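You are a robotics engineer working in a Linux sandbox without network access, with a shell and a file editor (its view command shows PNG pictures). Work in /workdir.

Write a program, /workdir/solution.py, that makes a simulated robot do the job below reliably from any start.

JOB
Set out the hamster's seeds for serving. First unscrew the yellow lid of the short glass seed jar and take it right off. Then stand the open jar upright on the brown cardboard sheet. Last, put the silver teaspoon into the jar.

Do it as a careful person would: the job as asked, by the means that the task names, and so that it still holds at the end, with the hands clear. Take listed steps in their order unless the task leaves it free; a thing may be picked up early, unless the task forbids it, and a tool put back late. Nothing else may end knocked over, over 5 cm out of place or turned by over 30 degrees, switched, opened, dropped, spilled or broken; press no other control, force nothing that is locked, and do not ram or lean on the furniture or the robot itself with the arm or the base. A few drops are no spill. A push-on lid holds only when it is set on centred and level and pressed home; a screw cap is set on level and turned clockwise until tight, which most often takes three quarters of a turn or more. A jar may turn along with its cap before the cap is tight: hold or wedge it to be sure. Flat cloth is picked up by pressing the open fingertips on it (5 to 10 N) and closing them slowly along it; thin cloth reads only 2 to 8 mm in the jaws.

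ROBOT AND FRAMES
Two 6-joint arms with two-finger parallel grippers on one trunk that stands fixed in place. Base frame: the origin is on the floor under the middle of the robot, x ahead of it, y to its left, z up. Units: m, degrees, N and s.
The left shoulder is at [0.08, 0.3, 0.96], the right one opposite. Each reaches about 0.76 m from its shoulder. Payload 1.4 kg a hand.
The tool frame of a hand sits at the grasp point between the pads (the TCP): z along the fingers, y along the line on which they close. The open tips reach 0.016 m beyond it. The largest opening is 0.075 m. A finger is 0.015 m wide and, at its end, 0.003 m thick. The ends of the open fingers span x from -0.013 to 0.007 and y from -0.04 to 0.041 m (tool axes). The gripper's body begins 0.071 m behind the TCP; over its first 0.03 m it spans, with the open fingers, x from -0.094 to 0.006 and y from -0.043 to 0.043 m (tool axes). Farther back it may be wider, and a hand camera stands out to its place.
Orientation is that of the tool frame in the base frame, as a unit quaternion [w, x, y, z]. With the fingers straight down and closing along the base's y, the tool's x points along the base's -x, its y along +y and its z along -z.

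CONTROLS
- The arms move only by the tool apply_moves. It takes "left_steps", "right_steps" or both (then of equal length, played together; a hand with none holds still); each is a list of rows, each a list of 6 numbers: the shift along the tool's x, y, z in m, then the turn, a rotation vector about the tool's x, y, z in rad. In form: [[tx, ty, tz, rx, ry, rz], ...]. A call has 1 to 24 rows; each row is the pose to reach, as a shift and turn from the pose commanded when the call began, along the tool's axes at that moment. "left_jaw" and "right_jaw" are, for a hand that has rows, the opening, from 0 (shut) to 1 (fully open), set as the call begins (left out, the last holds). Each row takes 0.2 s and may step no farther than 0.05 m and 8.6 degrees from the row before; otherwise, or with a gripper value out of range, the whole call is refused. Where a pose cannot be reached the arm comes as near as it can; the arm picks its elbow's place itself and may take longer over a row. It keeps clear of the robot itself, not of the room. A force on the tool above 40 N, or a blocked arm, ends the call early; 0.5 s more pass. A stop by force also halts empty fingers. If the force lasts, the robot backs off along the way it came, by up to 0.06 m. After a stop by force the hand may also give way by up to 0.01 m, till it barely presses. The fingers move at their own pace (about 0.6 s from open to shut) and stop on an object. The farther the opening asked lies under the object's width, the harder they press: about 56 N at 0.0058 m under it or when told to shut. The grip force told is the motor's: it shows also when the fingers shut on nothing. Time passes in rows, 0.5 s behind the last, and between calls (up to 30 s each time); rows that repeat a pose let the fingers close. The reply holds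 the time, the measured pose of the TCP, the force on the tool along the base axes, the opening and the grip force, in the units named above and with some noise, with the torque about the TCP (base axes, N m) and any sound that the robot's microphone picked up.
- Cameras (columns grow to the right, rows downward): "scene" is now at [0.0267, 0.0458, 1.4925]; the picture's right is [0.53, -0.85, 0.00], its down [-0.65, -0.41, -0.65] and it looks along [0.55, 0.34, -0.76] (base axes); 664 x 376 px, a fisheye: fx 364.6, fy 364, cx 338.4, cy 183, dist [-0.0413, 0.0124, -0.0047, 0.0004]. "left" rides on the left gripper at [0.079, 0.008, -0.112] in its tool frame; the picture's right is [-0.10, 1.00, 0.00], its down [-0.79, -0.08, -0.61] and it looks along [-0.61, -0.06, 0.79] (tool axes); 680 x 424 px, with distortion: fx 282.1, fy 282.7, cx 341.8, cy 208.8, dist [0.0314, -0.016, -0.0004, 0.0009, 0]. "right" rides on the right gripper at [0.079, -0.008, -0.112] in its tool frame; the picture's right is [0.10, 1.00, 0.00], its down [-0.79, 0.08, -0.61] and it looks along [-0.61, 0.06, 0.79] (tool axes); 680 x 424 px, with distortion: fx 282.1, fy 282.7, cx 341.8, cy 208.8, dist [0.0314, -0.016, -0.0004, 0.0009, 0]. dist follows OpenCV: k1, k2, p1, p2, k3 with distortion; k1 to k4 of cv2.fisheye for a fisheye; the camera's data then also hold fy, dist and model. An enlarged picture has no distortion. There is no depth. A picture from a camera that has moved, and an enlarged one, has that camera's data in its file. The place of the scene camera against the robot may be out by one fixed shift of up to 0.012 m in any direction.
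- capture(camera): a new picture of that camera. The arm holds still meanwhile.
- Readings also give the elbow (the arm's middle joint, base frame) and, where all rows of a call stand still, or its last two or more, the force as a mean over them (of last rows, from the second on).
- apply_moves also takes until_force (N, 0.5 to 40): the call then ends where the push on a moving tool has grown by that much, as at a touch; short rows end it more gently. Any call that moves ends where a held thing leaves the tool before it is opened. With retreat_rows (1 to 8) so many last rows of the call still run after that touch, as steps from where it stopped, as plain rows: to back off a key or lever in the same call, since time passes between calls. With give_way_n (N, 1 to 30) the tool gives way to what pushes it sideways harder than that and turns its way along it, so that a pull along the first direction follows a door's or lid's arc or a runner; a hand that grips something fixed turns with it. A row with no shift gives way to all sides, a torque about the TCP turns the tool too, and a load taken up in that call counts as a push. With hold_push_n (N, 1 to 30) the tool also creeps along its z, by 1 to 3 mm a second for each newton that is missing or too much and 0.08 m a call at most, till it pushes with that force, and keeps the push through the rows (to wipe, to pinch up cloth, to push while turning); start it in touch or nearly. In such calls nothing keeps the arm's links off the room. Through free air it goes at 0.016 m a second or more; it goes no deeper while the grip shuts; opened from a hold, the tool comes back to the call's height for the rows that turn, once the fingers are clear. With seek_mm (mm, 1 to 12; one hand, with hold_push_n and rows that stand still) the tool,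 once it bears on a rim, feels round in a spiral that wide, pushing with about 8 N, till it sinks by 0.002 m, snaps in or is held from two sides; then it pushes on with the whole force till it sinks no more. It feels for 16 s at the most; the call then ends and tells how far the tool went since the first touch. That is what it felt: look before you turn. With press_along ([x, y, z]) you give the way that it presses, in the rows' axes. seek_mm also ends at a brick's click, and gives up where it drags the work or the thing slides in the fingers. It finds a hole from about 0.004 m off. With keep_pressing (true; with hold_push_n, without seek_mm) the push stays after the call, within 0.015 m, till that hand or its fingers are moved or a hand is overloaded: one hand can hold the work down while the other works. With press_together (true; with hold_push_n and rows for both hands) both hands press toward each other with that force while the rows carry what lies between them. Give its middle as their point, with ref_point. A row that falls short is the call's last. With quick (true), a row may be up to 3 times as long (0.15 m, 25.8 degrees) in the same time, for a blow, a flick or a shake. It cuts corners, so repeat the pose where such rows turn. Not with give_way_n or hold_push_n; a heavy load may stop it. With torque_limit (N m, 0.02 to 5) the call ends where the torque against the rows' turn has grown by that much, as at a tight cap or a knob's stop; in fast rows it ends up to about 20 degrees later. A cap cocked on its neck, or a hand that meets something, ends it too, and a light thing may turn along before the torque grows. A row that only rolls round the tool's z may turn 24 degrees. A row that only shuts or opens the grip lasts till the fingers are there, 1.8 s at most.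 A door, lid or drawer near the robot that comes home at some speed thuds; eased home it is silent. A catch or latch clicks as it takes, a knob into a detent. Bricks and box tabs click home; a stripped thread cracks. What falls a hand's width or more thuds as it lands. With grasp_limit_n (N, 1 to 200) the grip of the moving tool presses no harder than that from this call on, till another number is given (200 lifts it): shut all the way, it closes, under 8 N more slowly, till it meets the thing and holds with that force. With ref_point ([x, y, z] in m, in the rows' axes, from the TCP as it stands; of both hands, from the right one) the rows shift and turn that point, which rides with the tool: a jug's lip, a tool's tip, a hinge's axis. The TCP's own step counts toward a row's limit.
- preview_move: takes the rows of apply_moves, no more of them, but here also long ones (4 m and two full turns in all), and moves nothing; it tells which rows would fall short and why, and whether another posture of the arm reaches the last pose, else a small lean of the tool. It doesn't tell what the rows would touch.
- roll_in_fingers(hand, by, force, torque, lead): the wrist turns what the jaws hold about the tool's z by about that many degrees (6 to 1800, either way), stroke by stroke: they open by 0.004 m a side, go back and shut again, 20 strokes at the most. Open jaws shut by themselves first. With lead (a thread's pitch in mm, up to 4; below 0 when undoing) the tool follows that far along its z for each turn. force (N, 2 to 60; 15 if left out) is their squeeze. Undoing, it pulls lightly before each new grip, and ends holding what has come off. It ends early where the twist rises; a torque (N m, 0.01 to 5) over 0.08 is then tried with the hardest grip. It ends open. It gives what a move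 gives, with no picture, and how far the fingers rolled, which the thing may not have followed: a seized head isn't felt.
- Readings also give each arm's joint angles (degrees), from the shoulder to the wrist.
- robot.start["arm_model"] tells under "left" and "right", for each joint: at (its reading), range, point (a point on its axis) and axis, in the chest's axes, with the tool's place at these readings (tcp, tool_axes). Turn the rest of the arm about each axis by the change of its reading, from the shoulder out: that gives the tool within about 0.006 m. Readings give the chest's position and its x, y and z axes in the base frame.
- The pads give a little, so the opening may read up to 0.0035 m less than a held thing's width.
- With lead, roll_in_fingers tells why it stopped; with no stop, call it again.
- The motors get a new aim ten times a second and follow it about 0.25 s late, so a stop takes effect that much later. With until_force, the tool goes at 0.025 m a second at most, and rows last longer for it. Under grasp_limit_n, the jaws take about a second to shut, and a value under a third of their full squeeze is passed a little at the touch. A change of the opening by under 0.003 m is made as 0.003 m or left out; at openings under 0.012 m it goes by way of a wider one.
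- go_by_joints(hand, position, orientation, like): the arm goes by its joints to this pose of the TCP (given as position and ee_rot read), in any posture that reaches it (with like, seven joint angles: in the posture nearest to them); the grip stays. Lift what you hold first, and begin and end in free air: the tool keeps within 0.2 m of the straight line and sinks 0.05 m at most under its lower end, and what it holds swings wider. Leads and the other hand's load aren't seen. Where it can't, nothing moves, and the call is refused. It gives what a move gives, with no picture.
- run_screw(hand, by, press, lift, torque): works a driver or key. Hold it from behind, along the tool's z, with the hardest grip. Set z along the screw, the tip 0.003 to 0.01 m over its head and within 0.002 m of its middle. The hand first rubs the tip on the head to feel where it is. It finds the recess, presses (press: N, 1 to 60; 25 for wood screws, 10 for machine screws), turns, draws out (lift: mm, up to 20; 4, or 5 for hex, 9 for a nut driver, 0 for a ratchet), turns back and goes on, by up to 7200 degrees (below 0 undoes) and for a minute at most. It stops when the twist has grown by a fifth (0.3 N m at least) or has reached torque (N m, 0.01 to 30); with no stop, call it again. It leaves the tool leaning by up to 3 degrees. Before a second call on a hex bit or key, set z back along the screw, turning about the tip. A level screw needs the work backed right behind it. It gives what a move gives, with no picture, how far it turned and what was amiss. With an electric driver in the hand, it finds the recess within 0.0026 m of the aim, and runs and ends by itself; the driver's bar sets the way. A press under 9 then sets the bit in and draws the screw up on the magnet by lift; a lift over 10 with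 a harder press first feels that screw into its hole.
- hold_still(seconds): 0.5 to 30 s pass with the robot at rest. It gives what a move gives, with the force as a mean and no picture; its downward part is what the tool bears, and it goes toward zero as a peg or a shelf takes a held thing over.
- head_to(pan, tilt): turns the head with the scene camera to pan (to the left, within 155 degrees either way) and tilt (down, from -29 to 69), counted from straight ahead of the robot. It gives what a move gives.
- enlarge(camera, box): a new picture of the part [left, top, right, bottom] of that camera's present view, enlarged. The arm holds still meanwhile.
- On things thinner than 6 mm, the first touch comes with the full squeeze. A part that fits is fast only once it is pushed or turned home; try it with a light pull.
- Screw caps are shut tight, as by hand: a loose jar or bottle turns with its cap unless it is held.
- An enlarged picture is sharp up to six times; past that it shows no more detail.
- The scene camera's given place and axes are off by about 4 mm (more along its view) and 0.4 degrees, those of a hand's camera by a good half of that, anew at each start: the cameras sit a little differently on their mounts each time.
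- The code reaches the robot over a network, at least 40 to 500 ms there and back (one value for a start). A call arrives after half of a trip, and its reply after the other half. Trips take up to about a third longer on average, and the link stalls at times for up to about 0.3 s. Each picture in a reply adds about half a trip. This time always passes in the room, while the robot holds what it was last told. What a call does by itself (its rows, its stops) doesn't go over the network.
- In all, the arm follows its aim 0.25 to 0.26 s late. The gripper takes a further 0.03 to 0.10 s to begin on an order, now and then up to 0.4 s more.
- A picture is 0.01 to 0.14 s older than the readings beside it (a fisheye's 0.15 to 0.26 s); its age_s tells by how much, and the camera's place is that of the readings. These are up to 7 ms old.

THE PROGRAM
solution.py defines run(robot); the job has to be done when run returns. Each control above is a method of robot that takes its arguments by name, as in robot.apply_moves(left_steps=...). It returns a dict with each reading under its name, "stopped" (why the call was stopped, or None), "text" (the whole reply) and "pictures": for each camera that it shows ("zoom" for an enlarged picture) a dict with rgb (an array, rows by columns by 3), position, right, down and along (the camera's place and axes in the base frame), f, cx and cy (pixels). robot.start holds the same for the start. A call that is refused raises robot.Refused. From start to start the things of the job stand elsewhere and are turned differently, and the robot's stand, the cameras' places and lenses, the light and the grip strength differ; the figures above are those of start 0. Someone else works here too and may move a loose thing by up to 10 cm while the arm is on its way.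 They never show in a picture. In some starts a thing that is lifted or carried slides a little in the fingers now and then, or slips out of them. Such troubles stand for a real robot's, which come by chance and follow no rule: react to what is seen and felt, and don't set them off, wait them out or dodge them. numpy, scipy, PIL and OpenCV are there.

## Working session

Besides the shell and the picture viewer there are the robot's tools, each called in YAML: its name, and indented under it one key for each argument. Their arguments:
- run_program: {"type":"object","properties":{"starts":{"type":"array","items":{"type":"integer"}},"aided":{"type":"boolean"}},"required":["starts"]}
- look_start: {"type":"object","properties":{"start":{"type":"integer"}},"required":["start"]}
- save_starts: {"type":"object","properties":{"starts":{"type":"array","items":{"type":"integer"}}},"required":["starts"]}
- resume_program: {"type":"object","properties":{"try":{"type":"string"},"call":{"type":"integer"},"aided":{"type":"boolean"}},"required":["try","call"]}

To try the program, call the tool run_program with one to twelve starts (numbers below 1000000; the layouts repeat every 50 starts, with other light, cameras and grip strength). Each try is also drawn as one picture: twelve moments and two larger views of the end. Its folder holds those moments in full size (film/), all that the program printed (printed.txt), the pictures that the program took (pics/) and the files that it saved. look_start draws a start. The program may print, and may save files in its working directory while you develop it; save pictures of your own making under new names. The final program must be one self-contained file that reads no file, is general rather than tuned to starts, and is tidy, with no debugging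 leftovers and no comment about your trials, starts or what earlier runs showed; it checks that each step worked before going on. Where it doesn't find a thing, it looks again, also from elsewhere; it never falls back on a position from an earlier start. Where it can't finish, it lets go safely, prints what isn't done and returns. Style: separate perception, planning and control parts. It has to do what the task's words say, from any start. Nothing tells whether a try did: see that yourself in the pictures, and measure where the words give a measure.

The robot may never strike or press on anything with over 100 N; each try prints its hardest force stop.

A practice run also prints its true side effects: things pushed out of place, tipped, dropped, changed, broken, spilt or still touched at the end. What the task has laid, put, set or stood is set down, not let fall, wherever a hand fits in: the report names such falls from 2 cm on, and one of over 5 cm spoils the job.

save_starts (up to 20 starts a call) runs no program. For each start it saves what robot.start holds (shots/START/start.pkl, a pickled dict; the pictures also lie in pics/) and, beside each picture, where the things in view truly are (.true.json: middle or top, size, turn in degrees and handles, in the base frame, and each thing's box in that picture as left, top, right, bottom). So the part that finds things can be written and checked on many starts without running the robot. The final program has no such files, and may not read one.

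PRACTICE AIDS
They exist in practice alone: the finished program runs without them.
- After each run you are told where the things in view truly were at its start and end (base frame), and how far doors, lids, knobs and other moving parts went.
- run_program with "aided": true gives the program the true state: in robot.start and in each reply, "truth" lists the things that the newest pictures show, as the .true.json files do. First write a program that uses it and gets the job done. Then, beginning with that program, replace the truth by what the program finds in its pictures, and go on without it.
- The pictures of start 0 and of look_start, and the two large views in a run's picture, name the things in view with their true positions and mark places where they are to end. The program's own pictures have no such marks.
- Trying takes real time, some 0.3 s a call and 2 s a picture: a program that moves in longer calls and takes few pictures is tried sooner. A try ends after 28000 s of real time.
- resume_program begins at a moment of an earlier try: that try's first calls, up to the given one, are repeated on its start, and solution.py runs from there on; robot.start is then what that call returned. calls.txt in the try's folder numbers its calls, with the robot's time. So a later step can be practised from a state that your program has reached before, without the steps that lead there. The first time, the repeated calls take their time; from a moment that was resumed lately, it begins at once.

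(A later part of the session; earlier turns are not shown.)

```bash
cd /workdir; cat src/f_job.py
```

```text
# ======================================================================= keeping watch

class Watch:
    """Takes pictures and keeps the belief and the room up to date from them."""

    def __init__(self, rig, room, travel):
        self.rig, self.room, self.belief, self.travel = rig, room, room.belief, travel
        self.edges = [EdgeOutline(1, 0.7), EdgeOutline(0, 0.45)]
        self.outlines = {"sheet": SheetOutline(), "jar": LidOutline()}
        self.wide = None
        self.jar_frame = self.bare_jar = None  # a part of the scene around the jar, and its view without the spoon

    @property
    def jar_is_open(self):
        return isinstance(self.outlines["jar"], CollarOutline)

    def box(self, points):
        """A square of the scene camera's picture that holds these points."""
        pixels, size = self.wide.camera(self.belief).project(points), np.array(self.wide.open.shape[::-1])
        side = int(np.clip(np.ptp(pixels, axis=0).max(), 140, size.min()))
        corner = np.clip((pixels.min(0) + pixels.max(0) - side) / 2, 0, size - side).astype(int)
        return [*corner.tolist(), *(corner + side).tolist()]

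    def close_up(self, point):
        return self.rig.scene_view(self.box(point[None]))

    def overview(self, ys=(-0.28, 0.4)):
        return self.rig.scene_view(self.box(box((0.3, 0.8), ys, (self.belief["table"][2],))))

    def views(self, first):
        """One view, then others from nearer by and from the hands, for something that is hard to find."""
        yield first
        yield self.overview((-0.4, 0.0))
        yield self.overview((0.1, 0.55))
        for hand, pitch in itertools.product(HANDS, (85, 60)):
            self.travel(hand, Pose(np.array([0.4, PARKED[hand].p[1] / 3, 0.98]), tool_axes(0, pitch)))
            view = self.rig.hand_view(hand)
            self.look(view)
            self.travel(hand, PARKED[hand])
            yield view

    def past(self, view, names):
        """The view, with those of the named things that stand on the table hiding what is behind them."""
        shapes = {**SHAPES, "jar": SHAPES["open jar" if self.jar_is_open else "jar"]}
        return view.behind(self.belief, [placed(self.belief.pose(name), part)
                                         for name in self.room.things.intersection(names) for part in shapes[name]])

    def look(self, view):
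        """Refine the belief from a view. Tells for each thing in it whether it is where it was believed to be."""
        outlines = [o for name, o in self.outlines.items() if name in self.room.things] + self.edges
        met = {}
        while outlines:
            guess, surprise, shares = fit_outlines(self.belief, view, outlines)
            missed = [o for o, share in shares.items() if share < o.least_share]
            if not missed and surprise < 6:
                self.belief.x, self.belief.P = guess.x, guess.P
                return {**met, **{o.name: True for o in shares}}
            missed = missed or list(shares)[:1]
            met.update({o.name: False for o in missed})
            outlines = [o for o in outlines if o not in missed]
        return met

    def note(self, name, sighting, least=0.55):
        """Take a good sighting as the thing's place."""
        if sighting.score < least:
            return False
        self.belief.reset(name, [*sighting.xy, 0, np.radians(sighting.yaw)], [0.015, 0.015, 0.0003, 0.06])
        self.room.things.add(name)
        return True

    def find_jar(self, view):
        """Find the jar, shut or open; in doubt it is taken to be as it was."""
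        shut, opened = sight_shut_jar(view, self.belief), sight_open_jar(view, self.belief)
        is_open = opened.score - shut.score > (-0.25 if self.jar_is_open else 0.1)
        if not self.note("jar", opened if is_open else shut):
            return False
        self.outlines["jar"] = CollarOutline() if is_open else LidOutline()
        return True

    def find_sheet(self, view):
        return self.note("sheet", sight_sheet(self.past(view, {"jar"}), self.belief), 0.4)

    def find_spoon(self, view):
        if not self.note("spoon", sight_spoon(self.past(view, {"jar", "lid"}), self.belief), 0.45):
            return False
        if self.measure_spoon(self.close_up(self.belief.pose("spoon").p), 0.04, 0.65) < 0.65:
            self.room.things.discard("spoon")
        return "spoon" in self.room.things

    def measure_spoon(self, view, reach, least):
        """Look for the spoon near its believed place, and refine the belief if it matches that well. Returns the match."""
        spoon = self.belief.pose("spoon")
        sighting = sight_spoon(self.past(view, {"jar", "lid"}), self.belief, spoon, reach)
        if sighting.score >= least:
            seen = Pose(at(sighting.xy, spoon.p[2]), about("z", sighting.yaw))
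            rays = placed(seen, SPOON_ENDS) - view.camera(self.belief).p
            in_camera = rays @ view.camera(self.belief).R

            def misfit(belief):
                camera = view.camera(belief)
                aims = in_camera @ camera.R.T
                ends = placed(belief.pose("spoon"), SPOON_ENDS)
                return ((camera.p + aims * (ends[:, 2:] - camera.p[2]) / aims[:, 2:] - ends) @ seen.R)[:, :2].ravel()
            slant = np.linalg.norm(rays[1]) / -rays[1, 2]
            self.belief.require(misfit, ["spoon", "table", *view.names], [0.02, 0.002, 0.0015 * slant ** 2, 0.002])
        return sighting.score

    def jar_is_on_sheet(self):
        offset = within(self.belief.pose("sheet"), self.belief.pose("jar").p)[:2]
        return bool((np.abs(offset) < SHEET_SIZE / 2 - JAR_RADIUS).all())

    def remember_jar(self):
        self.jar_frame = self.box(self.belief.pose("jar").p[None] + 0.13 * UP)
        self.bare_jar = self.rig.scene_view(self.jar_frame)

    def spoon_is_in_jar(self):
        return bool(self.bare_jar) and handle_over_jar(self.rig.scene_view(self.jar_frame), self.bare_jar, self.belief) > 0.8

    def survey(self):
        """With both arms out of the way, find the table and all that is on it anew. Returns the main view."""
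        if self.wide is None:
            self.rig.call("head_to", pan=5, tilt=57)
            corner = sight_table(self.rig.scene_view(), self.belief)
            if corner is None:
                raise Trouble("the table is not to be seen")
            self.belief.reset("table", [*corner, USUAL_TABLE_HEIGHT, 0], [0.02, 0.02, 0.005, 0.03])
        self.wide = self.rig.scene_view()
        self.room.things.clear()
        main = self.overview()
        for name, find in (("jar", self.find_jar), ("sheet", self.find_sheet)):
            if not any(map(find, self.views(main))):
                raise Trouble(f"the {name} is not to be seen")
        if np.abs(within(self.belief.pose("sheet"), self.belief.pose("jar").p)[:2] / SHEET_SIZE).max() < 0.5:
            self.belief.x[self.belief.index["jar"][2]] = SHEET_THICKNESS
        self.look(main)
        self.look(self.close_up(self.belief.pose("jar").p + 0.06 * UP))
        if self.jar_is_open:
            self.note("lid", sight_lid(self.past(main, {"jar"}), self.belief))
        self.find_spoon(main)
        self.room.map_clutter(clutter_heights(self.past(self.wide, SHAPES), self.belief))
        return main

    def glance(self):
        """With the arms where they are, check whether the sheet or the spoon has been moved. Tells whether it has."""
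        view, moved = self.past(self.overview(), {"jar", "lid"}), False
        for name, sight in (("sheet", sight_sheet), ("spoon", sight_spoon)):
            if name in self.room.things:
                sighting, old = sight(view, self.belief), self.belief.pose(name)
                if sighting.score > 0.65 and np.linalg.norm(sighting.xy - old.p[:2]) > 0.012:
                    moved = self.note(name, sighting)
        self.look(view)
        return moved


# ======================================================================= the job

class Job:
    """Surveys the table, does the next step that is still to do, and starts over until none is left."""

    ROUNDS = 30

    def __init__(self, robot):
        self.belief = Belief()
        self.belief.reset("scene", np.zeros(6), [0.006] * 3 + [0.005] * 3)
        self.belief.reset("table", [*WORK_AREA[0], USUAL_TABLE_HEIGHT, 0], np.zeros(4))
        self.rig, self.room = Rig(robot, self.belief), Room(self.belief)
        self.planner, self.watch = Planner(self.rig, self.room), Watch(self.rig, self.room, self.travel)
        self.engaged = set()  # hands whose fingers are around something
        self.attempt = None  # the hand and pose of the grip that is being tried
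        self.least_swing = 55  # for less, the shut jar is worth moving
        self.spoon_was_over_jar = False  # when it last left the hand
        self.undone = "nothing has been done"

    def run(self):
        for _ in range(self.ROUNDS):
            try:
                self.attempt = None
                self.withdraw()
                step = self.next_step(self.watch.survey())
                if step is None:
                    print("Done: the open jar stands on the cardboard sheet with the teaspoon in it.")
                    return
                step()
            except Trouble as trouble:
                print(f"Starting over, as {trouble}.")
                self.planner.failed = [*self.planner.failed, self.attempt] if self.attempt else []
        try:
            self.withdraw()
        except Trouble as trouble:
            print(f"The hands could not be withdrawn, as {trouble}.")
        print(f"Not finished: {self.undone}.")

    def next_step(self, view):
        if not self.watch.jar_is_open:
            self.undone = "the jar is not open, not on the sheet, and the spoon is not in it"
            return self.open_jar
        if not self.watch.jar_is_on_sheet():
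            self.undone = "the open jar is not on the sheet, and the spoon is not in it"
            return self.stand_jar_on_sheet
        self.undone = "the spoon is not in the jar"
        if self.spoon_was_over_jar and self.watch.spoon_is_in_jar():
            return None
        if "spoon" in self.room.things or any(map(self.watch.find_spoon, self.watch.views(view))):
            return self.serve_spoon
        if self.watch.spoon_is_in_jar():
            return None
        raise Trouble("the spoon is not to be seen")

    # ---- general moves

    def travel(self, hand, goal):
        self.rig.play(hand, self.planner.route(hand, goal))

    def release(self, hand, opening=JAW_SPAN, back=0.075):
        """Open the jaws and draw the fingers back from what they held."""
        self.rig.loads.pop(hand, None)
        self.rig.set_jaw(hand, opening)
        self.engaged.discard(hand)
        arm, way = self.rig.arms[hand], [backed(self.rig.pose(hand), d) for d in np.linspace(0.01, back, 6)]
        way = list(itertools.takewhile(lambda pose: arm.joints_for(self.belief, pose)[1] > -3, way))
        if way:
            self.rig.slide(hand, way[-1], step=0.012)

    def lay_down(self, hand, pose, opening):
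        """Lay what the hand holds on the table."""
        load = self.rig.loads[hand]
        self.travel(hand, shifted(pose, HOVER * UP))
        self.rig.lower(hand, pose)
        lying = chained(self.rig.pose(hand), load.pose)
        self.release(hand, opening, 0.05)
        self.watch.note(load.name, Sighting(lying.p[:2], heading_of(lying.R[:, 0]), 1.0))

    def withdraw(self):
        """Set down what is held (on a free place, else straight down), let go, and park both arms."""
        for hand in HANDS:
            held = self.rig.loads[hand].name if hand in self.rig.loads else None
            with contextlib.suppress(Trouble):
                if held == "lid":
                    self.lay_down(hand, self.planner.lid_place(hand), JAW_SPAN)
                elif held == "spoon":
                    self.lay_down(hand, self.planner.spoon_rest(hand), 0.04)
            with contextlib.suppress(Trouble):
                if hand in self.rig.loads:
                    place = chained(self.rig.pose(hand), self.rig.loads[hand].pose).p
                    self.rig.lower(hand, shifted(self.rig.pose(hand), self.room.spot(place) - place))
            if hand in self.engaged:
                self.release(hand)
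        for hand in HANDS:
            if gap(self.rig.pose(hand), PARKED[hand])[0] > 0.03:
                self.travel(hand, PARKED[hand])

    def approach(self, grip, stops):
        """Bring the open fingers around the jar, checking at each stop by the hand's camera where it stands."""
        hand = grip.hand
        if self.rig.opening(hand) < JAW_SPAN - 0.002:
            self.rig.set_jaw(hand, JAW_SPAN)
        sightings = 0
        for i in range(len(stops)):
            stop = grip.stops(self.belief.pose("jar").p, stops)[i]
            (self.rig.slide if i else self.travel)(hand, stop)
            seen = self.watch.look(self.rig.hand_view(hand)).get("jar")
            sightings += bool(seen)
            if not seen and not self.watch.look(self.watch.close_up(self.belief.pose("jar").p + 0.06 * UP)).get("jar", seen is None):
                raise Trouble("the jar is not where it was")
        if not sightings:
            raise Trouble(f"the {hand} hand's camera does not show the jar")
        foot = self.belief.pose("jar").p
        self.rig.settle(hand, grip.stops(foot, stops)[-1])
        self.engaged.add(hand)
        self.rig.slide(hand, grip.pose(foot), step=0.01)
        self.rig.settle(hand, grip.pose(foot), 0.002)

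    # ---- carrying the jar

    def move_jar(self, target):
        """Stand the jar at the place that target() gives."""
        grip = self.planner.jar_grip(self.belief.pose("jar").p, target())
        if not grip:
            raise Trouble("no hand can carry the jar to its place")
        hand = grip.hand
        self.attempt = hand, grip.pose(self.belief.pose("jar").p)
        self.approach(grip, BODY_STOPS)
        self.rig.grasp(hand, "jar", (0.06, 0.07), 40.0)
        foot = self.belief.pose("jar").p
        self.rig.loads[hand] = load = Load("jar", relative(self.rig.pose(hand), Pose(foot, np.eye(3))))
        self.room.things.discard("jar")
        try:
            self.carry_jar(grip, foot, target)
        finally:
            self.watch.note("jar", Sighting(chained(self.rig.pose(hand), load.pose).p[:2], 0, 1.0))
        self.release(hand)

    def carry_jar(self, grip, foot, target):
        """Carry the held jar upright, just over the table, and lower it until it stands."""
        hand = grip.hand
        self.watch.glance()
        for _ in range(3):
            way, grip = self.planner.carry(grip, foot, target())
            self.rig.settle(hand, way[0], 0.004)
            self.rig.slide(hand, *way[1:], step=0.015)
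            foot = target()
            if not self.watch.glance():
                break
        self.watch.look(self.rig.hand_view(hand))
        goal = grip.pose(target())
        self.rig.settle(hand, Pose(at(goal.p, self.rig.pose(hand).p[2]), goal.R), 0.004)
        if not self.rig.lower(hand, goal):
            raise Trouble("the jar did not come to stand")

    def stand_jar_on_sheet(self):
        def target():
            place = self.planner.place_on_sheet()
            if place is None:
                raise Trouble("something is in the way on the sheet")
            return place

        if self.planner.place_on_sheet() is None and "spoon" in self.room.things:
            self.move_spoon(lambda place: True)
        else:
            self.move_jar(target)

    # ---- opening the jar

    def open_jar(self):
        foot = self.belief.pose("jar").p
        plan = self.planner.opening(foot) if self.room.inland(foot) > 0.05 else None
        if not plan or plan.last - plan.first < self.least_swing:
            spot, swing = self.planner.opening_spot(foot) or (None, 0)
            if swing > (plan.last - plan.first + 10 if plan else 0):
                self.move_jar(lambda: spot)
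                self.least_swing = 40
                return
        if not plan:
            return self.move_spoon(lambda place: self.room.inland(place.p) > 0.15)
        self.attempt = "right", plan.hold.pose(foot)
        self.approach(plan.hold, HOLD_STOPS)
        self.rig.grasp("right", "jar", (0.06, 0.07))
        self.belief.loosen("jar", [0.007, 0.007, 0, 0])
        self.watch.look(self.watch.close_up(foot + 0.06 * UP))
        self.approach(plan.lid_grip, LID_STOPS)
        self.unscrew(plan)
        self.watch.glance()
        self.lay_down("left", self.planner.lid_place("left"), JAW_SPAN)
        self.release("right")

    def unscrew(self, plan):
        """Swing the lid round stroke by stroke, pulling lightly, until it can be lifted off."""
        foot = self.belief.pose("jar").p

        def arc(first, last, rise=0.0, base=0.0):
            count = int(abs(last - first) / 5) + 2
            return [shifted(plan.lid_grip._replace(heading=heading).pose(foot), (base + up) * UP) for heading, up
                    in zip(np.linspace(first, last, count)[1:], np.linspace(0, rise, count)[1:])]

        def spacing():
            return self.rig.pose("left").p[2] - self.rig.pose("right").p[2]

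        heading = plan.lid_grip.heading
        for _ in range(int(800 / (plan.last - plan.first)) + 1):
            way = arc(heading, plan.first)
            self.rig.slide("left", *way)
            self.rig.settle("left", way[-1], 0.002)
            self.rig.grasp("left", "lid", (0.049, 0.06))
            gripped, lid = spacing(), relative(self.rig.pose("left"), Pose(foot + LID_BOTTOM * UP, np.eye(3)))
            self.rig.slide("left", *arc(plan.first, plan.last, 0.01, self.rig.pose("left").p[2] - way[-1].p[2]))
            heading = plan.last
            for pulls, parted in enumerate((0.009, 0.022), 1):
                self.rig.slide("left", shifted(self.rig.pose("left"), 0.018 * UP), step=0.006)
                if spacing() - gripped < parted:
                    break
            else:
                self.rig.loads["left"] = Load("lid", lid)
                self.rig.settle("left", arc(heading, heading, base=LID_LIFT)[-1], 0.005)
                self.rig.check_load("left")
                self.watch.outlines["jar"] = CollarOutline()
                return
            self.rig.slide("left", shifted(self.rig.pose("left"), -0.02 * pulls * UP), step=0.007)
            self.rig.set_jaw("left", LID_JAWS)
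        raise Trouble("the lid does not come off")

    # ---- the spoon

    def take_spoon(self, pinch):
        hand, lookout = pinch.hand, self.planner.lookout(pinch, self.belief.pose("spoon"))
        self.spoon_was_over_jar = False
        self.attempt = hand, pinch.pose(self.belief.pose("spoon"))
        self.rig.set_jaw(hand, JAW_SPAN)
        self.travel(hand, lookout)
        for reach in (0.025, 0.015):
            if self.watch.measure_spoon(self.rig.hand_view(hand), reach, 0.6) < 0.35:
                raise Trouble("the spoon is not where it was")
            goal = pinch.pose(self.belief.pose("spoon"))
            self.rig.set_jaw(hand, pinch.opening)
            self.rig.slide(hand, shifted(goal, HOVER * UP))
            self.rig.settle(hand, shifted(goal, HOVER * UP), 0.003)
        self.engaged.add(hand)
        touched = self.rig.lower(hand, goal, 0.022)
        self.rig.grasp(hand, "spoon", (LEAST_WIDTH["spoon"], 0.045 if pinch.along > 0.02 else 0.014))
        if touched and self.room.room_around(goal.p, {"spoon"}) > pinch.opening / 2:
            self.rig.take_touch(hand)
        self.rig.loads[hand] = Load("spoon", pinch.held())
        self.room.things.discard("spoon")
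        self.rig.slide(hand, shifted(self.rig.pose(hand), (HOVER + 0.012) * UP), step=0.008)

    def move_spoon(self, is_good):
        if "spoon" not in self.room.things:
            raise Trouble("there is no room to work")
        pinch, place = self.planner.spoon_move(is_good)
        self.take_spoon(pinch)
        self.lay_down(pinch.hand, holding(place, pinch.held()), pinch.opening)

    def serve_spoon(self):
        insertions = {}
        pinch = self.planner.serving_pinch(self.belief.pose("spoon"), insertions)
        if not pinch:
            return self.move_spoon(lambda place: self.planner.serving_pinch(place, insertions))
        hand = pinch.hand
        self.watch.remember_jar()
        self.take_spoon(pinch)
        insertion = self.aim_spoon(hand, insertions[pinch])
        foot, held = self.belief.pose("jar").p, self.rig.loads[hand].pose
        way = [holding(spoon_in_jar(insertion, foot, depth), held) for depth in (0, insertion.depth - 0.012, insertion.depth)]
        self.spoon_was_over_jar = True
        self.rig.slide(hand, way[0], step=0.008)
        self.rig.settle(hand, way[0], 0.003)
        self.rig.slide(hand, way[1], step=0.005)
        self.rig.lower(hand, way[2], 0.0)
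        self.watch.note("standing spoon", Sighting(foot[:2], 0, 1.0))
        self.release(hand, 0.035, 0.05)

    def aim_spoon(self, hand, insertion):
        """Hold the spoon's tip over the jar's mouth, measuring in the scene camera how it sits in the fingers."""
        pinched = self.rig.loads[hand].pose
        askew = 0.03 if self.rig.opening(hand) > 0.004 else 0.1  # held by its edges, or rolled onto its faces
        self.belief.reset("slip", np.zeros(6), [0.004, 0.001, 0.004, askew, 0.12, askew])

        def held(belief):
            about_tip = nudged(shifted(pinched, -FINGERTIP), belief["slip"])
            return Pose(FINGERTIP + belief["slip"][:3] + turn(belief["slip"][3:]) @ (pinched.p - FINGERTIP), about_tip.R)

        for _ in range(6):
            hover = holding(spoon_in_jar(insertion, self.belief.pose("jar").p, -HOVER), held(self.belief))
            if gap(self.rig.pose(hand), hover)[0] > 0.04:
                self.travel(hand, hover)
            self.rig.settle(hand, hover, 0.003)
            view, tool = self.rig.scene_view(self.watch.jar_frame), self.rig.true_pose(hand)
            if self.watch.look(view).get("jar") is False:
                raise Trouble("the jar is not where it was")
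            spoon = chained(tool(self.belief), held(self.belief))
            pixel, score = sight_spoon_aloft(view, self.watch.bare_jar, self.belief, spoon, 0.03)
            if score < 0.35:
                raise Trouble("the spoon does not show over the jar")
            self.belief.require(lambda b: view.camera(b).project(placed(chained(tool(b), held(b)), BOWL)) - pixel,
                                ["slip", "scene", *self.rig.arms[hand].names], 3.0)
            self.rig.loads[hand] = self.rig.loads[hand]._replace(pose=held(self.belief))
            if not self.planner.can_insert(hand, held(self.belief), insertion):
                other = self.planner.insertion(hand, held(self.belief))
                if other:
                    insertion = other
                    continue
            if gap(spoon, chained(tool(self.belief), held(self.belief)))[0] < 0.004:
                return insertion
            self.belief.loosen("slip", [0.002, 0, 0.002, 0, 0.03, 0])
        raise Trouble("the spoon does not keep still in the fingers")


def run(robot):
    Job(robot).run()
```

```bash
cd /workdir; sed -n 184,260p runs/020_start65/log.txt | cut -c1-260
```

```text
note spoon [468 -98] y205 score 0.93 err[-6 0] y-154
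spoon#129 scene score 0.98 spoon[469 -99] err[-5 -1] y205 moved[1 -1] 
== move_jar
== approach ('right', np.float64(14.768), 35, np.float64(0.055))
 #130 236s R=15 p[351 -230 890] d[-6 -2 -5] h14 F[3 0 0] T0.02 w75.1 jar[468 -193 799]y97t0  
look#131 right s2.3 sheet1.00 jar0.65 table1.00 table1.00 jar[464 -194] err[-4 -1] 
 #132 238s R=4 p[397 -209 861] d[-3 -2 -4] h15 F[-4 -1 1] T0.0 w75.1 jar[468 -193 799]y97t0  
look#133 right s0.4 sheet1.00 jar0.53 table1.00 jar[464 -194] err[-4 -1] 
 #134 241s R=3 p[422 -204 835] d[-3 -1 -3] h15 F[-4 -1 3] T-0.01 w75.1 jar[468 -193 799]y97t0  
look#135 right s1.4 sheet1.00 jar1.00 table1.00 jar[464 -194] err[-4 -1] 
 #136 242s R=2 p[423 -203 835] d[-4 -1 -3] h15 F[-2 0 1] T-0.03 w75.1 jar[468 -193 799]y97t0  
 #137 244s R=2 p[423 -204 835] d[-4 -1 -3] h15 F[3 1 -1] T-0.01 w75.1 jar[468 -193 799]y97t0  
 #138 246s R=6 p[461 -194 806] d[-4 -1 -3] h15 F[-3 0 2] T0.0 w75.1 jar[468 -193 799]y97t0  
 #139 247s R=2 R_jaw=0.0 gl=40.0 p[463 -194 807] d[-4 -1 -3] h15 F[-2 0 2] T0.0 w64.7 jar[468 -193 799]y97t0  
look#140 scene s0.1 sheet1.00 table0.88 table1.00 jar[464 -194] err[-4 -1] 
-> glance False
 #141 251s R=5 p[454 -197 824] d[-4 -1 -3] h15 F[0 0 -4] T-0.02 w64.7 jar[459 -197 815]y97t3  
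 #142 253s R=3 p[459 -195 834] d[-4 -1 -4] h15 F[2 0 -4] T0.0 w63.8 jar[463 -196 825]y93t1  
 #143 258s R=24 p[455 -1 857] d[-4 -2 -5] h36 F[0 0 -1] T-0.04 w25.2 jar[444 -21 804]y98t17 stopped in row 19 (right hand): the held thing left the tool; the commanded pose is now the measured one ['stopped in row 19 (right hand): the held thing left the tool;
note jar [459 1] y0 score 1.00 err[15 22] y98
!! move_jar the jar slipped out of the right hand
== withdraw
== release
 #144 259s R=2 R_jaw=1.0 gl=200.0 p[456 -0 858] d[-4 -2 -5] h36 F[1 0 0] T0.02 w75.1 jar[449 -36 799]y97t0  
 #145 262s R=8 p[403 -38 895] d[-4 -3 -5] h36 F[2 1 -2] T0.02 w75.1 jar[449 -36 799]y97t0  
 #146 266s R=18 p[268 -403 952] d[-4 0 1] h-0 F[0 1 -2] T-0.02 w75.1 jar[449 -36 799]y97t0  
== survey
note jar [446 -38] y0 score 1.00 err[-3 -2] y97
note sheet [432 99] y144 score 0.88 err[-2 0] y146
look#148 scene s0.6 sheet1.00 jar1.00 table0.94 table1.00 jar[446 -37] err[-3 -1] 
look#149 scene s0.8 sheet1.00 jar0.90 table0.90 jar[445 -37] err[-4 -1] 
note lid [534 8] y0 score 0.90 err[-1 -2] y72
note spoon [468 -98] y205 score 0.87 err[-6 0] y-154
spoon#150 scene score 0.94 spoon[467 -98] err[-7 -0] y207 moved[-1 -0] 
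== move_jar
== approach ('left', np.float64(-41.145), 35, np.float64(0.055))
 #151 274s L=19 p[357 41 885] d[-2 2 -2] h-41 F[2 -1 1] T-0.01 w75.1 jar[449 -36 799]y97t0  
look#152 left s1.9 sheet1.00 jar0.55 table1.00 table0.82 jar[446 -37] err[-3 -1] 
 #153 277s L=4 p[392 10 853] d[-3 3 -4] h-41 F[-3 3 2] T-0.05 w75.1 jar[449 -36 799]y97t0  
look#154 left s0.8 sheet1.00 jar0.57 table1.00 table0.65 jar[446 -37] err[-3 -1] 
 #155 279s L=3 p[416 -10 836] d[-3 3 -4] h-41 F[-2 3 1] T-0.02 w75.1 jar[449 -36 799]y97t0  
look#156 left s0.8 sheet1.00 jar1.00 table1.00 table0.47 jar[446 -37] err[-3 -1] 
 #157 281s L=2 p[415 -10 836] d[-2 3 -4] h-41 F[2 -1 -1] T0.05 w75.1 jar[449 -36 799]y97t0  
 #158 282s L=2 p[412 -8 833] d[-2 3 -4] h-41 F[5 -2 -3] T-0.01 w75.1 jar[449 -36 799]y97t0  
 #159 284s L=6 p[444 -35 807] d[-3 3 -5] h-41 F[-3 3 1] T-0.01 w75.1 jar[449 -36 799]y97t0  
 #160 286s L=2 L_jaw=0.0 gl=40.0 p[445 -36 808] d[-3 3 -5] h-41 F[-2 2 3] T0.01 w63.8 jar[449 -36 799]y97t0  
look#161 scene s0.1 table0.65 table1.00 jar[446 -37] err[-3 -1] 
-> glance False
 #162 289s L=3 p[439 -31 810] d[-3 3 -5] h-41 F[3 -2 -4] T0.03 w63.8 jar[442 -31 800]y97t3  
 #163 290s L=3 p[441 -32 819] d[-3 3 -5] h-41 F[2 -1 -3] T-0.03 w63.8 jar[444 -32 809]y97t2  
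 #164 291s L=2 p[443 -33 821] d[-3 3 -5] h-41 F[1 -1 -1] T0.01 w63.8 jar[446 -34 811]y97t1  
 #165 295s L=15 p[434 87 833] d[-2 2 -3] h-30 F[4 -2 -1] T-0.03 w60.6 jar[435 83 802]y110t9  
look#166 scene s0.1 sheet0.00 table0.97 table1.00 jar[446 -37] err[11 -120] {'sheet': False, 'table': True}
-> glance False
look#167 left s1.8 sheet0.05 table1.00 table1.00 jar[446 -37] err[11 -120] {'sheet': False, 'table': True}
 #168 299s L=3 p[428 101 832] d[-4 2 -3] h-29 F[0 -1 -2] T-0.05 w60.6 jar[428 99 802]y112t8  
 #169 301s L=5 p[434 97 831] d[-4 2 -4] h-28 F[-1 1 5] T-0.04 w60.0 jar[434 97 803]y113t11  
 #170 303s L=5 p[437 96 831] d[-4 2 -4] h-28 F[-4 0 6] T0.0 w60.0 jar[436 96 803]y113t13  
-> lower True
note jar [440 94] y0 score 1.00 err[4 -2] y113
== release
 #171 304s L=2 L_jaw=1.0 gl=200.0 p[426 101 813] d[-4 2 -3] h-28 F[1 0 2] T-0.02 w75.1 jar[424 98 799]y125t0  
 #172 306s L=8 p[371 133 855] d[-4 2 -2] h-28 F[4 -2 -2] T-0.03 w75.1 jar[420 100 799]y114t0  
== withdraw
 #173 310s L=17 p[269 420 951] d[-1 -1 0] h0 F[-1 -1 -1] T0.04 w75.1 jar[420 100 799]y114t0  
== survey
note jar [416 100] y0 score 0.99 err[-4 0] y114
note sheet [435 183] y162 score 0.77 err[-3 -1] y162
look#175 scene s0.2 sheet0.83 jar1.00 table0.92 table1.00 jar[417 99] err[-3 -1] 
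look#176 scene s1.0 sheet0.83 jar0.82 table0.83 jar[417 99] err[-3 -1] 
note lid [534 8] y0 score 0.94 err[-1 -2] y72
note spoon [468 -98] y205 score 0.94 err[-6 0] y-154
spoon#177 scene score 0.98 spoon[468 -99] err[-6 -1] y205 moved[0 -1] 
== move_jar
== approach ('left', np.float64(-29.331), 35, np.float64(0.055))
 #178 318s L=16 p[316 161 888] d[-3 2 -2] h-29 F[1 1 0] T-0.02 w75.1 jar[420 100 799]y114t0  
look#179 left s0.7 sheet0.94 jar0.72 table1.00 table1.00 jar[417 99] err[-3 -1] 
```

```bash
cd /workdir; cat src/e_control.py; cat dev/dbg.py
```

```text
# ======================================================================= control

LEAST_WIDTH = {"jar": 0.049, "lid": 0.04, "spoon": 0.0006}  # with the jaws closer than this, the thing is not in them
FRICTION_BAND = np.array([0.15, 0.55, 0.5, 0.3, 0.3, 0.25])  # degrees by which a moving joint trails its aim


class Stopped(Trouble):
    """A move ended early."""


class Rig:
    """The robot with its latest readings, moved and looked through in true (believed) coordinates."""

    def __init__(self, robot, belief):
        self.robot, self.belief, self.state = robot, belief, robot.start
        chest = np.array(robot.start["chest position"])
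        self.arms = {hand: ArmModel(hand, Kinematics(robot.start["arm_model"][hand], chest), belief)
                     for hand in HANDS}
        self.lead = {hand: np.zeros(6) for hand in HANDS}
        self.loads = {}
        self.scene_place = np.array(robot.start["pictures"]["scene"]["position"])

    def call(self, name, **arguments):
        before = {hand: self.joints(hand) for hand in HANDS}
        try:
            reply = getattr(self.robot, name)(**arguments)
        except self.robot.Refused as refusal:
            raise Trouble(f"{name} was refused: {refusal}") from refusal
        if "left_position" in reply:
            self.state = reply
            for hand in HANDS:
                self.arms[hand].travelled(self.belief, np.abs(self.joints(hand) - before[hand]).max())
        return reply

    # ---- readings

    def joints(self, hand):
        return np.array(self.state[f"{hand}_joint angles"])[self.arms[hand].kinematics.real]

    def reading(self, hand):
        w, x, y, z = self.state[f"{hand}_ee_rot"]
        return Pose(np.array(self.state[f"{hand}_position"]), Rotation.from_quat([x, y, z, w]).as_matrix())

    def true_pose(self, hand):
        """The tool's true pose as a function of the belief."""
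        return self.arms[hand].corrector(self.joints(hand), self.reading(hand))

    def pose(self, hand):
        return self.true_pose(hand)(self.belief)

    def opening(self, hand):
        return self.state[f"{hand}_grip_width"]

    # ---- pictures

    def hand_view(self, hand):
        picture = self.call("capture", camera=hand)["pictures"][hand]
        arm, read, true_pose = self.arms[hand], self.reading(hand), self.true_pose(hand)

        def correct(belief, told):
            return chained(true_pose(belief), nudged(relative(read, told), belief[arm.mount]))
        return self.past_robot(View(picture, correct, arm.names), own=hand)

    def scene_view(self, box=None):
        if box is None:
            picture = self.call("capture", camera="scene")["pictures"]["scene"]
        else:
            picture = self.call("enlarge", camera="scene", box=box)["pictures"]["zoom"]
        self.scene_place = np.array(picture["position"])
        return self.past_robot(View(picture, lambda belief, told: nudged(told, belief["scene"]), ["scene"]))

    def past_robot(self, view, own=None):
        parts, balls = [], []
        for hand in HANDS:
            pose, opening, load = self.pose(hand), self.opening(hand), self.loads.get(hand)
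            parts += [placed(pose, part) for part in hand_parts(opening)]
            if load and load.name != "spoon":
                parts += [placed(chained(pose, load.pose), part) for part in SHAPES[load.name]]
            if hand != own:
                balls += [*placed(pose, hand_balls(opening)[:4]), *arm_balls(self.arms[hand].kinematics, self.joints(hand))]
        return view.behind(self.belief, parts, balls)

    # ---- moves

    def play(self, hand, postures, **options):
        """Move through joint postures, leading each joint by its friction."""
        kinematics, start = self.arms[hand].kinematics, self.joints(hand)
        lead, aims = self.lead[hand], []
        for q, previous in zip(postures, [start, *postures]):
            lead = np.clip(lead + 5 * (q - previous), -FRICTION_BAND, FRICTION_BAND)
            aims.append(q + lead - self.lead[hand])
        poses = [kinematics.forward(q) for q in aims + aims[-1:]]
        origin, stopped = kinematics.forward(start), None
        while poses and not stopped:
            chunk, poses = poses[:24], poses[24:]
            rows = [np.r_[step.p, turn_vector(step.R)].tolist() for step in (relative(origin, pose) for pose in chunk)]
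            reply = self.call("apply_moves", **{f"{hand}_steps": rows}, **options)
            stopped, origin = reply["stopped"], chunk[-1]
        lag = np.zeros(6) if stopped else self.lead[hand] + aims[-1] - self.joints(hand)
        self.lead[hand] = np.clip(lag, -FRICTION_BAND, FRICTION_BAND)
        self.check_load(hand)
        if stopped:
            raise Stopped(f"the {hand} arm was stopped: {stopped}")

    def check_load(self, hand):
        load = self.loads.get(hand)
        if load and self.opening(hand) < LEAST_WIDTH[load.name]:
            del self.loads[hand]
            raise Trouble(f"the {load.name} slipped out of the {hand} hand")

    def slide(self, hand, *goals, step=0.02, **options):
        """Move the tool along straight lines through the goals."""
        corners = [self.pose(hand), *goals]
        solved = [self.arms[hand].joints_for(self.belief, pose)
                  for a, b in zip(corners, corners[1:]) for pose in straight(a, b, step)]
        if min(slack for _, slack in solved) < -6:
            raise Trouble(f"the {hand} hand cannot reach its goal")
        self.play(hand, [q for q, _ in solved], **options)

    def settle(self, hand, goal, near=0.0015):
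        """Go to a goal close by, and take out what friction and load leave between the tool and it."""
        for attempt in range(6):
            distance, angle = gap(self.pose(hand), goal)
            if distance < near + 0.0006 * attempt and angle < 1.5 + 0.3 * attempt:
                return
            self.slide(hand, goal, step=0.008)

    def lower(self, hand, goal, beyond=0.014):
        """Bring the tool down to about the goal in small steps, till something bears it. Tells whether it did."""
        stalls = 0
        for _ in range(16):
            height = self.pose(hand).p[2]
            if height < goal.p[2] - beyond:
                break
            aim = max(height - 0.012, goal.p[2] + 0.004) if height > goal.p[2] + 0.01 else height - 0.004
            try:
                self.slide(hand, Pose(at(goal.p, aim), goal.R), step=0.004)
            except Stopped:
                return True
            stalls = stalls + 1 if height - self.pose(hand).p[2] < 0.0013 else 0
            if stalls >= 2:
                return True
        return False

    def take_touch(self, hand):
        """Take in that the fingertips rest on the table."""
        tool, tips = self.true_pose(hand), box((-0.011, 0.006), (0,), (0.016,))
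        self.belief.require(lambda b: placed(tool(b), tips)[:, 2:].min(0) - b["table"][2],
                            ["table", *self.arms[hand].names], 0.002)

    def set_jaw(self, hand, opening, force=200.0):
        self.call("apply_moves", **{f"{hand}_steps": [[0.0] * 6] * 2, f"{hand}_jaw": float(opening / JAW_SPAN)},
                  grasp_limit_n=force)
        return self.opening(hand)

    def grasp(self, hand, name, widths, force=200.0):
        """Shut the jaws, and check that they stop on something of the right width."""
        if not widths[0] < self.set_jaw(hand, 0.0, force) < widths[1]:
            raise Trouble(f"the {hand} hand missed the {name}")

# ---- development hooks
import time as _time, traceback as _tb
np.set_printoptions(precision=4, suppress=True, linewidth=200)
_LOG=open('log.txt','w'); _N=[0]; _T={}; _J=[None]
_KEY={'jar':'seed jar','lid':'seed jar lid','sheet':'cardboard offcut','spoon':'teaspoon'}
_WATCH=['jar','lid']
def log(*a): print(*a,file=_LOG,flush=True)
def mm(v): return '['+' '.join(f'{x*1000:.0f}' for x in v)+']'
def draw(view,b,outs,tag=''):
    im=np.clip(view.rgb*220,0,255).astype(np.uint8); cam=view.camera(b)
    e=cv2.morphologyEx((view.open<.5).astype(np.uint8),cv2.MORPH_GRADIENT,np.ones((2,2),np.uint8))>0; im[e]=(0,160,0)
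    for o in outs:
        for u in o.trace(b,cam)[1]: cv2.circle(im,tuple(int(round(v)) for v in np.clip(u,-9,2000)),1,(255,0,0),-1)
    cv2.imwrite(f'v{_N[0]:03d}_{tag}.jpg',im[...,::-1])
_call=Rig.call
_STD=('time_s','left_','right_','chest','head pan')
def _logged(self,name,**k):
    _N[0]+=1
    r=_call(self,name,**k)
    for t in r.get('truth',[]): _T[t['name']]=t
    h='left' if ('left_steps' in k or k.get('hand')=='left') else 'right'
    o={a:(len(v) if a.endswith('steps') else v) for a,v in k.items()}
    if 'left_position' in r:
        extra=[l[:150] for l in r['text'].split('\n') if not l.startswith(_STD) and 'joints allow' not in l and 'stops so far' not in l]
        tr=' '.join(f"{n}{mm(t['centre'])}y{t['yaw']:.0f}t{t['tilt']}" for n in _WATCH for t in r.get('truth',[]) if t['name']==_KEY[n] and 'yaw' in t)
        o=' '.join(f"{a.replace('_steps','').replace('grasp_limit_n','gl').replace('left','L').replace('right','R')}={v if not isinstance(v,float) else round(v,2)}" for a,v in o.items())
        P=self.pose(h)
        log(f" #{_N[0]} {r['time_s']:.0f}s{name.replace('apply_moves','')} {o} p{mm(P.p)} d{mm(P.p-self.reading(h).p)} h{heading_of(np.cross(P.R[:,1],UP)):.0f} F{np.round(r[h+'_contact_force']).astype(int).tolist()} T{r[h+'_torque'][2]} w{r[h+'_grip_width']*1000:.1f}".replace(', ',' '),tr,r['stopped'] or '',extra or '')
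    return r
Rig.call=_logged
def _err(b,name):
    t=_T.get(_KEY[name])
    return f"{name}{mm(b[name][:2])}"+(f" err{mm(b[name][:2]-t['centre'][:2])}" if t else '')
_look=Watch.look
def _look2(self,view):
    outs=[o for name,o in self.outlines.items() if name in self.room.things]+self.edges
    g,s,sh=fit_outlines(self.belief,view,outs)
    r=_look(self,view)
    draw(view,self.belief,outs,view.names[0].split()[0])
    log(f"look#{_N[0]} {view.names[0].split()[0]} s{s:.1f}",' '.join(f'{o.name}{v:.2f}' for o,v in sh.items()),_err(self.belief,'jar') if 'jar' in self.belief else '','' if all(r.values()) else r)
    return r
Watch.look=_look2
_note=Watch.note
def _note2(self,name,s,*a):
    t=_T.get(_KEY.get(name))
    log(f"note {name} {mm(s.xy)} y{s.yaw:.0f} score {s.score:.2f}",f"err{mm(s.xy-t['centre'][:2])} y{t['yaw']:.0f}" if t and 'yaw' in t else '')
    return _note(self,name,s,*a)
Watch.note=_note2
_ms=Watch.measure_spoon
def _ms2(self,view,reach,least):
    P=lambda: {h:self.rig.pose(h).p for h in HANDS}; a=P(); s0=self.belief['spoon'].copy()
    r=_ms(self,view,reach,least); c=P(); h=view.names[0].split()[0]
    im=np.clip(view.rgb*220,0,255).astype(np.uint8)
    for part in SHAPES['spoon']:
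        for u in view.camera(self.belief).project(placed(self.belief.pose('spoon'),part)): cv2.circle(im,tuple(int(round(v)) for v in np.clip(u,-9,2000)),1,(255,0,0),-1)
    cv2.imwrite(f'v{_N[0]:03d}_{h}.jpg',im[...,::-1])
    log(f"spoon#{_N[0]} {h} score {r:.2f}",_err(self.belief,'spoon'),f"y{np.degrees(self.belief['spoon'][3]):.0f} moved{mm(self.belief['spoon'][:2]-s0[:2])}",f"hand{mm(c[h]-a[h])}" if h in a else '')
    return r
Watch.measure_spoon=_ms2
def _trace(cls,name,watch=None,result=False):
    f=getattr(cls,name)
    def g(*a,**k):
        if watch: _WATCH[:]=watch
        if not result: log('==',name,*[tuple(np.round(x,3) if isinstance(x,float) else x for x in v) for v in a[1:] if isinstance(v,(Grip,Pinch))])
        try: r=f(*a,**k)
        except Trouble as e: log('!!',name,e); raise
        if result: log('->',name,r)
        return r
    setattr(cls,name,g)
for _n,_w in(('withdraw',None),('approach',None),('move_jar',['jar']),('open_jar',['jar','lid']),('unscrew',None),('lay_down',None),('take_spoon',['spoon']),('move_spoon',None),('serve_spoon',None),('aim_spoon',['jar','spoon']),('release',None)):
    _trace(Job,_n,_w)
_trace(Watch,'survey'); _trace(Watch,'glance',result=True); _trace(Rig,'lower',result=True)
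_op=Planner.opening
def _op2(self,foot):
    r=_op(self,foot); log('   plan at',mm(foot[:2]),'inland',mm(within(self.belief.pose('table'),foot)[:2]),r and (r.hold.heading,r.lid_grip.pitch,int(r.first),int(r.last))); return r
Planner.opening=_op2
def _res(name):
    f=globals()[name]
    def g(*a,**k):
        r=f(*a,**k); log('->',name,r); return r
    globals()[name]=g
for _n in('sight_spoon_aloft','handle_over_jar'): _res(_n)
Job.ROUNDS=16
_run=run
def run(robot):
    for t in robot.start.get('truth',[]): _T[t['name']]=t
    try: _run(robot)
    except Exception: log(_tb.format_exc()); raise
```

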